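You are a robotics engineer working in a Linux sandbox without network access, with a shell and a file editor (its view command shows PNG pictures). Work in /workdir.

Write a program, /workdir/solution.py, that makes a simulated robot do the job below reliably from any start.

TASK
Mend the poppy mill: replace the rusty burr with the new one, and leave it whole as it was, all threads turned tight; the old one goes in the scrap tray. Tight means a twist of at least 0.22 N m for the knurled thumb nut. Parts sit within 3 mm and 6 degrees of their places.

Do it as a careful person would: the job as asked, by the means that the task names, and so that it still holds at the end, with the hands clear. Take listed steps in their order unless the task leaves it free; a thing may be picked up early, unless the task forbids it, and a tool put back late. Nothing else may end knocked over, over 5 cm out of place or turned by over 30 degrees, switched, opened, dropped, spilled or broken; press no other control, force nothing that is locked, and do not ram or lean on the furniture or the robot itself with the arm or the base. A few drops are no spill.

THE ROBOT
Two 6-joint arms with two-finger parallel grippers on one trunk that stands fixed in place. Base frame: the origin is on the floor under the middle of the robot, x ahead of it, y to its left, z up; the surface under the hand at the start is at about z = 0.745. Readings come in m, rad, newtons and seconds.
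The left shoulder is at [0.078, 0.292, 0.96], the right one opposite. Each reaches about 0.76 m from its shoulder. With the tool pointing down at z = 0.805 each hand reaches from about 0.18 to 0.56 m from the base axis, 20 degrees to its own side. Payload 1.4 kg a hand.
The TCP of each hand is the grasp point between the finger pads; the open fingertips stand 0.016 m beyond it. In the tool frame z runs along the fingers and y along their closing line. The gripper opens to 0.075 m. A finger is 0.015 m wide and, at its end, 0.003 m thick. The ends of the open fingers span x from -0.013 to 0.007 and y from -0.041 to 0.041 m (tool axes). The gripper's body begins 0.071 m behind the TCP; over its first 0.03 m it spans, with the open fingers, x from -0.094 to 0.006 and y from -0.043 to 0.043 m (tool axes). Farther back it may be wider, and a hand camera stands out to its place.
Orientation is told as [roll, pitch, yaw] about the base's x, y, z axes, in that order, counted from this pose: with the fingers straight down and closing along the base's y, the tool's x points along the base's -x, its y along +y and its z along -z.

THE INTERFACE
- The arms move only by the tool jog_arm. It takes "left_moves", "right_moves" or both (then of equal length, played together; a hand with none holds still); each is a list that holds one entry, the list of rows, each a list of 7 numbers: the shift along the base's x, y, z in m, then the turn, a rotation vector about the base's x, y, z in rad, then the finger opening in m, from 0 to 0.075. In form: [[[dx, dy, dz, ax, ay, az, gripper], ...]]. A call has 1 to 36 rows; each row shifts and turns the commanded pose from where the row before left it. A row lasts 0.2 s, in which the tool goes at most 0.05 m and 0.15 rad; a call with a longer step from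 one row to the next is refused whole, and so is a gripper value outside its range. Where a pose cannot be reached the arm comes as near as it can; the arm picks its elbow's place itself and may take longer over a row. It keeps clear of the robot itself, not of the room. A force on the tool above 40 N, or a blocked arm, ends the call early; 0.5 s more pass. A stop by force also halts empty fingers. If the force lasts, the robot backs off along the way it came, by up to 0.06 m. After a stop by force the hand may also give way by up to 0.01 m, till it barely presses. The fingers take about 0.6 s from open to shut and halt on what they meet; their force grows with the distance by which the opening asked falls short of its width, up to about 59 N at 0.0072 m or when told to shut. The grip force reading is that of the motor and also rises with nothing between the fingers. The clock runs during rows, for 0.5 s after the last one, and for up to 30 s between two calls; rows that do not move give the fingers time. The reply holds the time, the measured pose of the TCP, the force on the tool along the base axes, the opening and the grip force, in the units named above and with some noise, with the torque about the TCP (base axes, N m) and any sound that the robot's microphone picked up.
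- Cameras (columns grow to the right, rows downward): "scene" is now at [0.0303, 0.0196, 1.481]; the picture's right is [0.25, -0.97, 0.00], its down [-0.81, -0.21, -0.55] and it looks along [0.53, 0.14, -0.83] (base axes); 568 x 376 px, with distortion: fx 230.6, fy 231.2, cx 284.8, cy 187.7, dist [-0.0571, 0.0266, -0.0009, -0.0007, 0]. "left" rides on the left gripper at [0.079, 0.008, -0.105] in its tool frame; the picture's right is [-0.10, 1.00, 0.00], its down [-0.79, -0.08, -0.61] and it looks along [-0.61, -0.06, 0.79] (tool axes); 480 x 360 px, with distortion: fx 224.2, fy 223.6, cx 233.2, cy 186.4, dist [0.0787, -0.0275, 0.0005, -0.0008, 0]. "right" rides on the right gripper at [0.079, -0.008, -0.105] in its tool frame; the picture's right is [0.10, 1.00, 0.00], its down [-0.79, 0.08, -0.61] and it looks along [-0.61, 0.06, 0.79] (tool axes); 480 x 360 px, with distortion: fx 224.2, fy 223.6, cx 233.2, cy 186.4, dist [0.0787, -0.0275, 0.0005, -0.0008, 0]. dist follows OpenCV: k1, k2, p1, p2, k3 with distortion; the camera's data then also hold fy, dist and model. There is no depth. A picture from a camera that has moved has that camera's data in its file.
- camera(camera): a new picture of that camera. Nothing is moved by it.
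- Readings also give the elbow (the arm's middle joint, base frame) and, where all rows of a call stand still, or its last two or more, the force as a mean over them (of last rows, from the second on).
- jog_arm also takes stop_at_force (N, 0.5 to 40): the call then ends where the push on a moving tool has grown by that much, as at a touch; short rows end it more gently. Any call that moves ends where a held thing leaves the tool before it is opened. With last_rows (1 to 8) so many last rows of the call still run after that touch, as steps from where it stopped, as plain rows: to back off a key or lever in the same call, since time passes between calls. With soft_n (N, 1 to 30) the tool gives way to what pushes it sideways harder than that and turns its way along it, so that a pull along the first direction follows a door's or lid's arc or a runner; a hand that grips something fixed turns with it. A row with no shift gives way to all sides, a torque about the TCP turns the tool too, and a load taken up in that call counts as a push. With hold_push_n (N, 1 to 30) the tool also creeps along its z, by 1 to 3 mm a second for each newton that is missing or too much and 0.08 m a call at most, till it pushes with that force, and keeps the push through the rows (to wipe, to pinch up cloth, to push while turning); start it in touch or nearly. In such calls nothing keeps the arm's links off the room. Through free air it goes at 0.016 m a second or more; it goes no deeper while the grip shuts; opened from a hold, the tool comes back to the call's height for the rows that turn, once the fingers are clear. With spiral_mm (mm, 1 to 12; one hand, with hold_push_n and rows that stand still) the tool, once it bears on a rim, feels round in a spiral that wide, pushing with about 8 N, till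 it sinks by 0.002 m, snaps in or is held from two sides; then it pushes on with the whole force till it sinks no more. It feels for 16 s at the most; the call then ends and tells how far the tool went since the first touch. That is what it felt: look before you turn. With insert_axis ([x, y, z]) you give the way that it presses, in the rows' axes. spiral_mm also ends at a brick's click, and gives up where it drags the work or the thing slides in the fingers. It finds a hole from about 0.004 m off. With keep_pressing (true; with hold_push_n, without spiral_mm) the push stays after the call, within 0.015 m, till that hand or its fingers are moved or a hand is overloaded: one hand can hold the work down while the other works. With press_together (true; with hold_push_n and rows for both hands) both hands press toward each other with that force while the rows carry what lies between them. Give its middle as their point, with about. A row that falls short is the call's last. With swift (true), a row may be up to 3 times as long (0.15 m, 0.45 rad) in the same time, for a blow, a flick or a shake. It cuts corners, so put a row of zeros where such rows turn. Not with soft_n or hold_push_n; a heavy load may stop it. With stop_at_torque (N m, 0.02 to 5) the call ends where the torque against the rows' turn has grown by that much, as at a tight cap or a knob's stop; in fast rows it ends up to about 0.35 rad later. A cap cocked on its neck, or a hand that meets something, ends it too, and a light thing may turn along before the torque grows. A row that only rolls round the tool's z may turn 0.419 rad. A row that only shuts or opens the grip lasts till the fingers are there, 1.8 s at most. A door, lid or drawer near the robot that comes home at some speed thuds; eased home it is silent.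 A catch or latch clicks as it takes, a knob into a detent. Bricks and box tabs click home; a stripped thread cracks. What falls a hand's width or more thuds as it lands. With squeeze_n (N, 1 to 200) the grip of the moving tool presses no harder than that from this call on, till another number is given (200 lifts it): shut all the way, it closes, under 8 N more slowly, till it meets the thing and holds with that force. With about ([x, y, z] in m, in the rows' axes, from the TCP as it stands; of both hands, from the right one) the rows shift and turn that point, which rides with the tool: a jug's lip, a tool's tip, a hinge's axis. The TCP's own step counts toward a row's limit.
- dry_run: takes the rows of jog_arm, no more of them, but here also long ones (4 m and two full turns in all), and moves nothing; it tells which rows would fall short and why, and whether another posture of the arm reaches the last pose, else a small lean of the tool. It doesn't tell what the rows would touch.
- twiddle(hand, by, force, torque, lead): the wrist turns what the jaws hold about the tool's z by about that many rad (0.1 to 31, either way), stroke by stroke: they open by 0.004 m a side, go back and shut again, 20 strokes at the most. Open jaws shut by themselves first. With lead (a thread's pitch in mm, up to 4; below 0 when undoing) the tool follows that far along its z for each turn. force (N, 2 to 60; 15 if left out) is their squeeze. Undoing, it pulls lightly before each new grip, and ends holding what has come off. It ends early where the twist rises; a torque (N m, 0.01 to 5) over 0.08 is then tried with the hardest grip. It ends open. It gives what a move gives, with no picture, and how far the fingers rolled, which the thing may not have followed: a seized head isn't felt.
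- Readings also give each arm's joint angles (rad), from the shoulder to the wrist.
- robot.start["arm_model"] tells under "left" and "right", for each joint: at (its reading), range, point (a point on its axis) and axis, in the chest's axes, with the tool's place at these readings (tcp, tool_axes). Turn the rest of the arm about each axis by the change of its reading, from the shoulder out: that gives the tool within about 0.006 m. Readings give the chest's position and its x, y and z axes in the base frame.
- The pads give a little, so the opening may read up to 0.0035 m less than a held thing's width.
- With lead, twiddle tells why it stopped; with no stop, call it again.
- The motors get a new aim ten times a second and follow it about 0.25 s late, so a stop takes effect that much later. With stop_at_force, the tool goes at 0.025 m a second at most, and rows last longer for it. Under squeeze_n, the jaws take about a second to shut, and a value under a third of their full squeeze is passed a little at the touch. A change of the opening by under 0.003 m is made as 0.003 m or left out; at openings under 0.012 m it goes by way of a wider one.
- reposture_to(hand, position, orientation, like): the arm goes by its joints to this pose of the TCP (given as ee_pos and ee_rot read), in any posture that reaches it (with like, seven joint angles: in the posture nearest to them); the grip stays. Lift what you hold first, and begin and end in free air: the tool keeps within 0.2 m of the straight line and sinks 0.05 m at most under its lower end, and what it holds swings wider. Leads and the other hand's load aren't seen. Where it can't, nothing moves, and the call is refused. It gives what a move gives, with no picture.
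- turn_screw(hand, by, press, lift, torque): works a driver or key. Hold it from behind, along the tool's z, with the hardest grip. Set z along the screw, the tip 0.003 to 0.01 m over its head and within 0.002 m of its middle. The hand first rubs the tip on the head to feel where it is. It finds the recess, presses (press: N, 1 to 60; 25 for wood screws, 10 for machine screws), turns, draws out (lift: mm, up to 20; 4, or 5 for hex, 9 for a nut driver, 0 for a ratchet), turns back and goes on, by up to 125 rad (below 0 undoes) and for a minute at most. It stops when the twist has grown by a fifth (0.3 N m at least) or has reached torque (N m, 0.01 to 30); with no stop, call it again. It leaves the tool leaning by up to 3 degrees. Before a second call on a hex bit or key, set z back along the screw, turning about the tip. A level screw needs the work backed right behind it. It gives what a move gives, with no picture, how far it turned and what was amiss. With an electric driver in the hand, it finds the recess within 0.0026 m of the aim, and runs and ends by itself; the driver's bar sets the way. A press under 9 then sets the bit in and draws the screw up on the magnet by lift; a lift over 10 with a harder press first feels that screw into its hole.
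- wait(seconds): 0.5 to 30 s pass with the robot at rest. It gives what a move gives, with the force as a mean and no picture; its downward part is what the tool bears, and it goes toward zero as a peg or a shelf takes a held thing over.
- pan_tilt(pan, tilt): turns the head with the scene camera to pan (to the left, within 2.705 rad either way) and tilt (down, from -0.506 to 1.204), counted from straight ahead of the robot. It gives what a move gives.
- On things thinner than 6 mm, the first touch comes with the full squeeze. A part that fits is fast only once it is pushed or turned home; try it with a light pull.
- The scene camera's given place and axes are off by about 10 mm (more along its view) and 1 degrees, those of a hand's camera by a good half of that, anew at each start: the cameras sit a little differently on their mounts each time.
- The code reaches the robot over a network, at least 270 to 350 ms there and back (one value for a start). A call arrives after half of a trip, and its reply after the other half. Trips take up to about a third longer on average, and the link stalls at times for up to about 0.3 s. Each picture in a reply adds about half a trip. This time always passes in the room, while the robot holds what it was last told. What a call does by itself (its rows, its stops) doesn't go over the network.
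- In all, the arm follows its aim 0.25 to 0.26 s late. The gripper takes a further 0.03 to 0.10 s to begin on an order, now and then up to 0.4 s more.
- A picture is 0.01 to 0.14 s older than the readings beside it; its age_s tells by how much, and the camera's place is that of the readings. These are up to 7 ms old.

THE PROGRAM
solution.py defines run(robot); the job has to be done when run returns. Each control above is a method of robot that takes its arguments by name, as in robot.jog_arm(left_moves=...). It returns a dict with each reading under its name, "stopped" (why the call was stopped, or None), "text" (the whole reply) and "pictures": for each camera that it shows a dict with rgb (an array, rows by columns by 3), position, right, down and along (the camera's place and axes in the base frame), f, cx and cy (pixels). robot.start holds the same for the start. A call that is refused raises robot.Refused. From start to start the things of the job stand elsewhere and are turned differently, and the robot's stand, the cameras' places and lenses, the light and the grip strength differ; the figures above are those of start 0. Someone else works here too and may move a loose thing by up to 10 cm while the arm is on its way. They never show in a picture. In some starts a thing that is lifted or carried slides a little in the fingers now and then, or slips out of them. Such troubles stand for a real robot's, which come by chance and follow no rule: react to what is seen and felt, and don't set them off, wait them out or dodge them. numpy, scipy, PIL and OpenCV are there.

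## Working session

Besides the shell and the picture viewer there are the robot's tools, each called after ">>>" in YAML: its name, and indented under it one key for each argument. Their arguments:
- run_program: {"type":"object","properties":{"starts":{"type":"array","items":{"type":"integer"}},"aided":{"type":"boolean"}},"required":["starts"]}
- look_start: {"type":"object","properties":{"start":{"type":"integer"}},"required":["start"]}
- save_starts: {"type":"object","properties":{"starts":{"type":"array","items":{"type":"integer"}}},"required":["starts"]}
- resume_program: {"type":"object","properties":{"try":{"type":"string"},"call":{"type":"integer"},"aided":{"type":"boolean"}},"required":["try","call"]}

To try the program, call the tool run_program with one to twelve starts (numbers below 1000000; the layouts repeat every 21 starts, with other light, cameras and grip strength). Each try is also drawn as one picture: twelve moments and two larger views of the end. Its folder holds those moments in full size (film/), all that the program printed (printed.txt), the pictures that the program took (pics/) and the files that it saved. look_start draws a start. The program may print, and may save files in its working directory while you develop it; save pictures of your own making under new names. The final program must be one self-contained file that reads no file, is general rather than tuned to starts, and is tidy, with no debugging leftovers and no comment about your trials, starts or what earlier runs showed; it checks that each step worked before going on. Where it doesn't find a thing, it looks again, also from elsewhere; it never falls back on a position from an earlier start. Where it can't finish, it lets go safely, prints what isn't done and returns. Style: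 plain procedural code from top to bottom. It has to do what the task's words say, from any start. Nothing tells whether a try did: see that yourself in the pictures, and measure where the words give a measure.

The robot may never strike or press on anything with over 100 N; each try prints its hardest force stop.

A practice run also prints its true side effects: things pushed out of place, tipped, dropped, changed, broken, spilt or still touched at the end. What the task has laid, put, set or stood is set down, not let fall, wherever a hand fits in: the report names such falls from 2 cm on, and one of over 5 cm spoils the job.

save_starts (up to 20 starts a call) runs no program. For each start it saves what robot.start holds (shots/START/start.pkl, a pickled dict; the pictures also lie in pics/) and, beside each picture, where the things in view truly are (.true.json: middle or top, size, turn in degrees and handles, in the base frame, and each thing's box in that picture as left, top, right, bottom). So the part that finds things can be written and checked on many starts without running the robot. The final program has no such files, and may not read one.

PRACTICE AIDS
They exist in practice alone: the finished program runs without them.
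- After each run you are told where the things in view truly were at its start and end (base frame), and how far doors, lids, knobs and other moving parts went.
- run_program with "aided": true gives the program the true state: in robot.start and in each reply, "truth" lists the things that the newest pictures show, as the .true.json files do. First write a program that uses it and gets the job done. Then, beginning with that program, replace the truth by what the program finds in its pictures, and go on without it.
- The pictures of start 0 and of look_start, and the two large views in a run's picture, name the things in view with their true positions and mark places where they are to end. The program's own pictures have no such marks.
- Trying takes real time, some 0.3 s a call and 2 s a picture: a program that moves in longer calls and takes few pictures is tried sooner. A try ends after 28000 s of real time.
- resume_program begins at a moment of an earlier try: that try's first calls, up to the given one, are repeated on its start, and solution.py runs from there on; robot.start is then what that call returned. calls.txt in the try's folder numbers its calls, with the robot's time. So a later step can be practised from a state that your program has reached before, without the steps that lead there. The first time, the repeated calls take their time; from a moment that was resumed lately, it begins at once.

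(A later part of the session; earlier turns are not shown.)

```bash
cd /workdir && ls && cat lib0.py kin0.py vis0.py
```

```text
__pycache__
cal1.pkl
cal1.py
cal2.py
fdata.pkl
fing.pkl
fingerba.py
fingerba2.py
kin0.py
lib0.py
millba.py
mont.py
pics
runs
shots
solution.py
start0
tab.py
v
vis0.py
import numpy as np, cv2, pickle, time
from scipy.spatial.transform import Rotation as Rot
np.set_printoptions(precision=4, suppress=True, linewidth=160)
R0=np.diag([-1.,1.,-1.])
def rpy2R(r): return Rot.from_euler('xyz',r).as_matrix()@R0
def R2rpy(R): return Rot.from_matrix(R@R0.T).as_euler('xyz')
S={}
def init(robot):
    S['robot']=robot; S['r']=robot.start; S['log']=[]
    for h in ('left','right'):
        S[h]=dict(p=np.array(robot.start[h+'_ee_pos']),R=rpy2R(robot.start[h+'_ee_rot']),g=robot.start[h+'_width'])
def note(r,h,tag=''):
    S['r']=r
    c=S[h]
    print(f"{tag} t={r['time_s']:.1f} {h} p={np.array(r[h+'_ee_pos'])} cmd-p={(c['p']-r[h+'_ee_pos'])*1000} rot={np.array(r[h+'_ee_rot'])} cmd={R2rpy(c['R'])} F={r[h+'_wrist_force']} T={r[h+'_ft_torque']} w={r[h+'_width']} gf={r[h+'_grasp_force']} stop={r['stopped']} pics={list(r.get('pictures',{}))}")
def move(h,p=None,rpy=None,g=None,step=0.03,astep=0.12,hold=0,tag='',**kw):
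    c=S[h]
    p=c['p'] if p is None else np.array(p,float)
    R=c['R'] if rpy is None else rpy2R(rpy)
    g=c['g'] if g is None else g
    d=p-c['p']; a=Rot.from_matrix(R@c['R'].T).as_rotvec()
    n=max(1,int(np.ceil(max(np.linalg.norm(d)/step,np.linalg.norm(a)/astep))))
    rows=[list(d/n)+list(a/n)+[g]]*n+[[0,0,0,0,0,0,g]]*hold
    for i in range(0,len(rows),36):
        r=S['robot'].jog_arm(**{h+'_moves':[[[float(x) for x in w] for w in rows[i:i+36]]]},**kw)
    c.update(p=p,R=R,g=g); note(r,h,tag)
    return r
def snap(cam,name):
    r=S['robot'].camera(camera=cam)
    pic=r['pictures'][cam]
    cv2.imwrite(name+'.png',pic['rgb'][:,:,::-1])
    pickle.dump(r,open(name+'.pkl','wb'))
    return r
KNOWN=('time_s','left_','right_','chest','head pan','left joints','right joints')
def extra(r):
    return ' | '.join(l for l in r['text'].split('\n') if not l.startswith(KNOWN))
def raw(h,rows,tag='',**kw):
    p0=np.array(S['r'][h+'_ee_pos']); q0=np.array(S['r'][h+'_joint angles'])
    r=S['robot'].jog_arm(**{h+'_moves':[[[float(x) for x in w] for w in rows]]},**kw)
    S['r']=r
    a=np.sum(np.array(rows),0)
    print(f"{tag} t={r['time_s']:.1f} cmd={a[:3]*1000} {a[3:6]} got={(np.array(r[h+'_ee_pos'])-p0)*1000} p={np.array(r[h+'_ee_pos'])} rot={r[h+'_ee_rot']} dq={np.array(r[h+'_joint angles'])-q0} F={r[h+'_wrist_force']} {r['stopped']} {extra(r)}")
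    return r
import numpy as np, cv2
from scipy.spatial.transform import Rotation as Rot
J6=[0,1,3,4,5,6]
def rot(v): return cv2.Rodrigues(np.asarray(v,float))[0]
def rotvec(R): return Rot.from_matrix(R).as_rotvec()
def arm(start,h):
    m=start['arm_model'][h]; u,_,v=np.linalg.svd(np.array(m['tool_axes']).T)
    ax=np.array(m['axis'])[J6]; c=np.array(start['chest position'])
    return dict(at=np.array(m['at'])[J6],point=np.array(m['point'])[J6]+c,axis=ax/np.linalg.norm(ax,axis=1)[:,None],tcp=np.array(m['tcp'])+c,R=u@v,range=np.array(m['range'])[J6])
def fk(a,q):
    R=np.eye(3); t=np.zeros(3); W=[];P=[]
    for w,p,d in zip(a['axis'],a['point'],q-a['at']):
        W.append(R@w); P.append(R@p+t); E=rot(w*d); t=t+R@(p-E@p); R=R@E
    p=R@a['tcp']+t; W=np.array(W)
    return p,R@a['R'],np.r_[np.cross(W,p-np.array(P)).T,W.T]
def ik(a,p,R,q):
    q=np.array(q,float)
    for _ in range(60):
        p0,R0,J=fk(a,q); e=np.r_[p-p0,rotvec(R@R0.T)]
        if np.abs(e).max()<1e-6: break
        d=np.linalg.solve(J.T@J+1e-5*np.eye(6),J.T@e); q=q+d*min(1,0.3/np.abs(d).max())
    ok=np.abs(e).max()<1e-4 and (q>a['range'][:,0]+.02).all() and (q<a['range'][:,1]-.02).all()
    return q,ok
import numpy as np, cv2, pickle
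from scipy.spatial.transform import Rotation as Rot
from lib0 import rpy2R
def rot(v): return cv2.Rodrigues(np.asarray(v,float))[0]
def lens(pic): return (pic['f'],pic.get('fy',pic['f']),pic['cx'],pic['cy'],np.asarray(pic.get('dist',np.zeros(5)),float))
def axes(pic):
    A=np.array([pic['right'],pic['down'],pic['along']],float).T
    u,_,v=np.linalg.svd(A); return u@v
def project(L,Q):
    fx,fy,cx,cy,d=L
    z=np.maximum(Q[...,2],1e-3); x=Q[...,0]/z; y=Q[...,1]/z
    r2=np.minimum(x*x+y*y,2.2); k=1+r2*(d[0]+r2*(d[1]+r2*d[4]))
    return np.stack([fx*(x*k+2*d[2]*x*y+d[3]*(r2+2*x*x))+cx, fy*(y*k+d[2]*(r2+2*y*y)+2*d[3]*x*y)+cy],-1)
def rays(L,uv):
    fx,fy,cx,cy,d=L
    uv=np.asarray(uv,float).reshape(-1,1,2)
    xy=cv2.undistortPointsIter(uv,np.array([[fx,0,cx],[0,fy,cy],[0,0,1.]]),d,None,None,(3,30,1e-9)).reshape(-1,2)
    return np.c_[xy,np.ones(len(xy))]
def sample(img,uv):
    uv=np.asarray(uv,np.float32); sh=uv.shape[:-1]; m=uv.reshape(sh[0],-1,2)
    return cv2.remap(img,m,None,cv2.INTER_LINEAR,borderMode=cv2.BORDER_REPLICATE).reshape(sh+img.shape[2:])
def find_edges(img,uv,n,k,pol=None):
    s=np.arange(-k-1.5,k+1.6,0.5); t=np.c_[-n[:,1],n[:,0]]
    P=uv[:,None,None]+s[None,:,None,None]*n[:,None,None]+np.array([-1.,0,1])[None,None,:,None]*t[:,None,None]
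    v=sample(img,P).mean(2)
    g=v[:,4:]-v[:,:-4]; s=s[2:-2]
    m=np.linalg.norm(g,axis=2) if pol is None else np.maximum(np.einsum('nsc,nc->ns',g,pol),0)
    peak=(m[:,1:-1]>=m[:,:-2])&(m[:,1:-1]>m[:,2:])
    sc=peak*m[:,1:-1]*np.exp(-0.5*(s[1:-1]/k)**2)
    i=sc.argmax(1)+1; r=np.arange(len(i))
    a,b,c=m[r,i-1],m[r,i],m[r,i+1]
    off=s[i]+0.25*(a-c)/np.minimum(a-2*b+c,-1e-6)
    return off,b*(sc.max(1)>0)
def show(img,pts,s=3,box=None,flip=False):
    im=np.clip(img,0,255).astype(np.uint8)[:,:,::-1]
    x0,y0,x1,y1=box or (0,0,im.shape[1],im.shape[0])
    im=cv2.resize(np.ascontiguousarray(im[y0:y1,x0:x1]),None,fx=s,fy=s,interpolation=cv2.INTER_CUBIC)
    for P,c in pts:
        for u,v in np.asarray(P).reshape(-1,2):
            if abs(u)<2000 and abs(v)<2000: cv2.circle(im,(int((u-x0+.5)*s*8-4),int((v-y0+.5)*s*8-4)),7,c,-1,cv2.LINE_AA,3)
    return cv2.rotate(im,cv2.ROTATE_180) if flip else im

FINGER=np.array([[-0.0559,0.0024,-0.0421],[-0.0345,0.001,-0.0174],[-0.0152,0.0001,0.006],[-0.0048,0,0.016],[0.006,0,0.016],[0.006,0.0026,0.016],[0.0073,0.0065,-0.012],[0.0078,0.0155,-0.035],[0.0081,0.0206,-0.048]])
def hand_mask(L,A,c,w,grow=3):
    m=np.zeros((360,480),np.uint8)
    F=np.r_[[[-0.075,0.003,-0.066]],FINGER,[[0.009,0.027,-0.06],[0.009,0.027,-0.075]]]+[0,w/2,0]
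    bar=np.array([[0.009,-0.07,-0.058],[0.009,0.07,-0.058],[0.009,0.07,-0.1],[0.009,-0.07,-0.1]])
    for P in (F,F*[1,-1,1],bar):
        P=np.concatenate([np.linspace(a,b,6) for a,b in zip(P,np.roll(P,-1,0))])
        cv2.fillPoly(m,[np.round(project(L,(P-c)@A)).astype(np.int32)],1)
    return cv2.dilate(m,cv2.getStructuringElement(cv2.MORPH_ELLIPSE,(2*grow+1,2*grow+1)))
def hidden(P,C,solids,eps=0.0007):
    t=np.r_[np.arange(0.0012,0.012,0.0012),np.arange(0.012,0.17,0.003)]
    d=C-P; d/=np.linalg.norm(d,axis=1)[:,None]
    X=P[:,None]+t[None,:,None]*d[:,None]; r=np.hypot(X[...,0],X[...,1]); z=X[...,2]
    h=np.zeros(len(P),bool)
    for z0,z1,r0,r1,i0,i1 in solids:
        f=(z-z0)/(z1-z0)
        h|=((z>z0+eps)&(z<z1-eps)&(r<r0+(r1-r0)*f-eps)&(r>=i0+(i1-i0)*f)).any(1)
    return h
```

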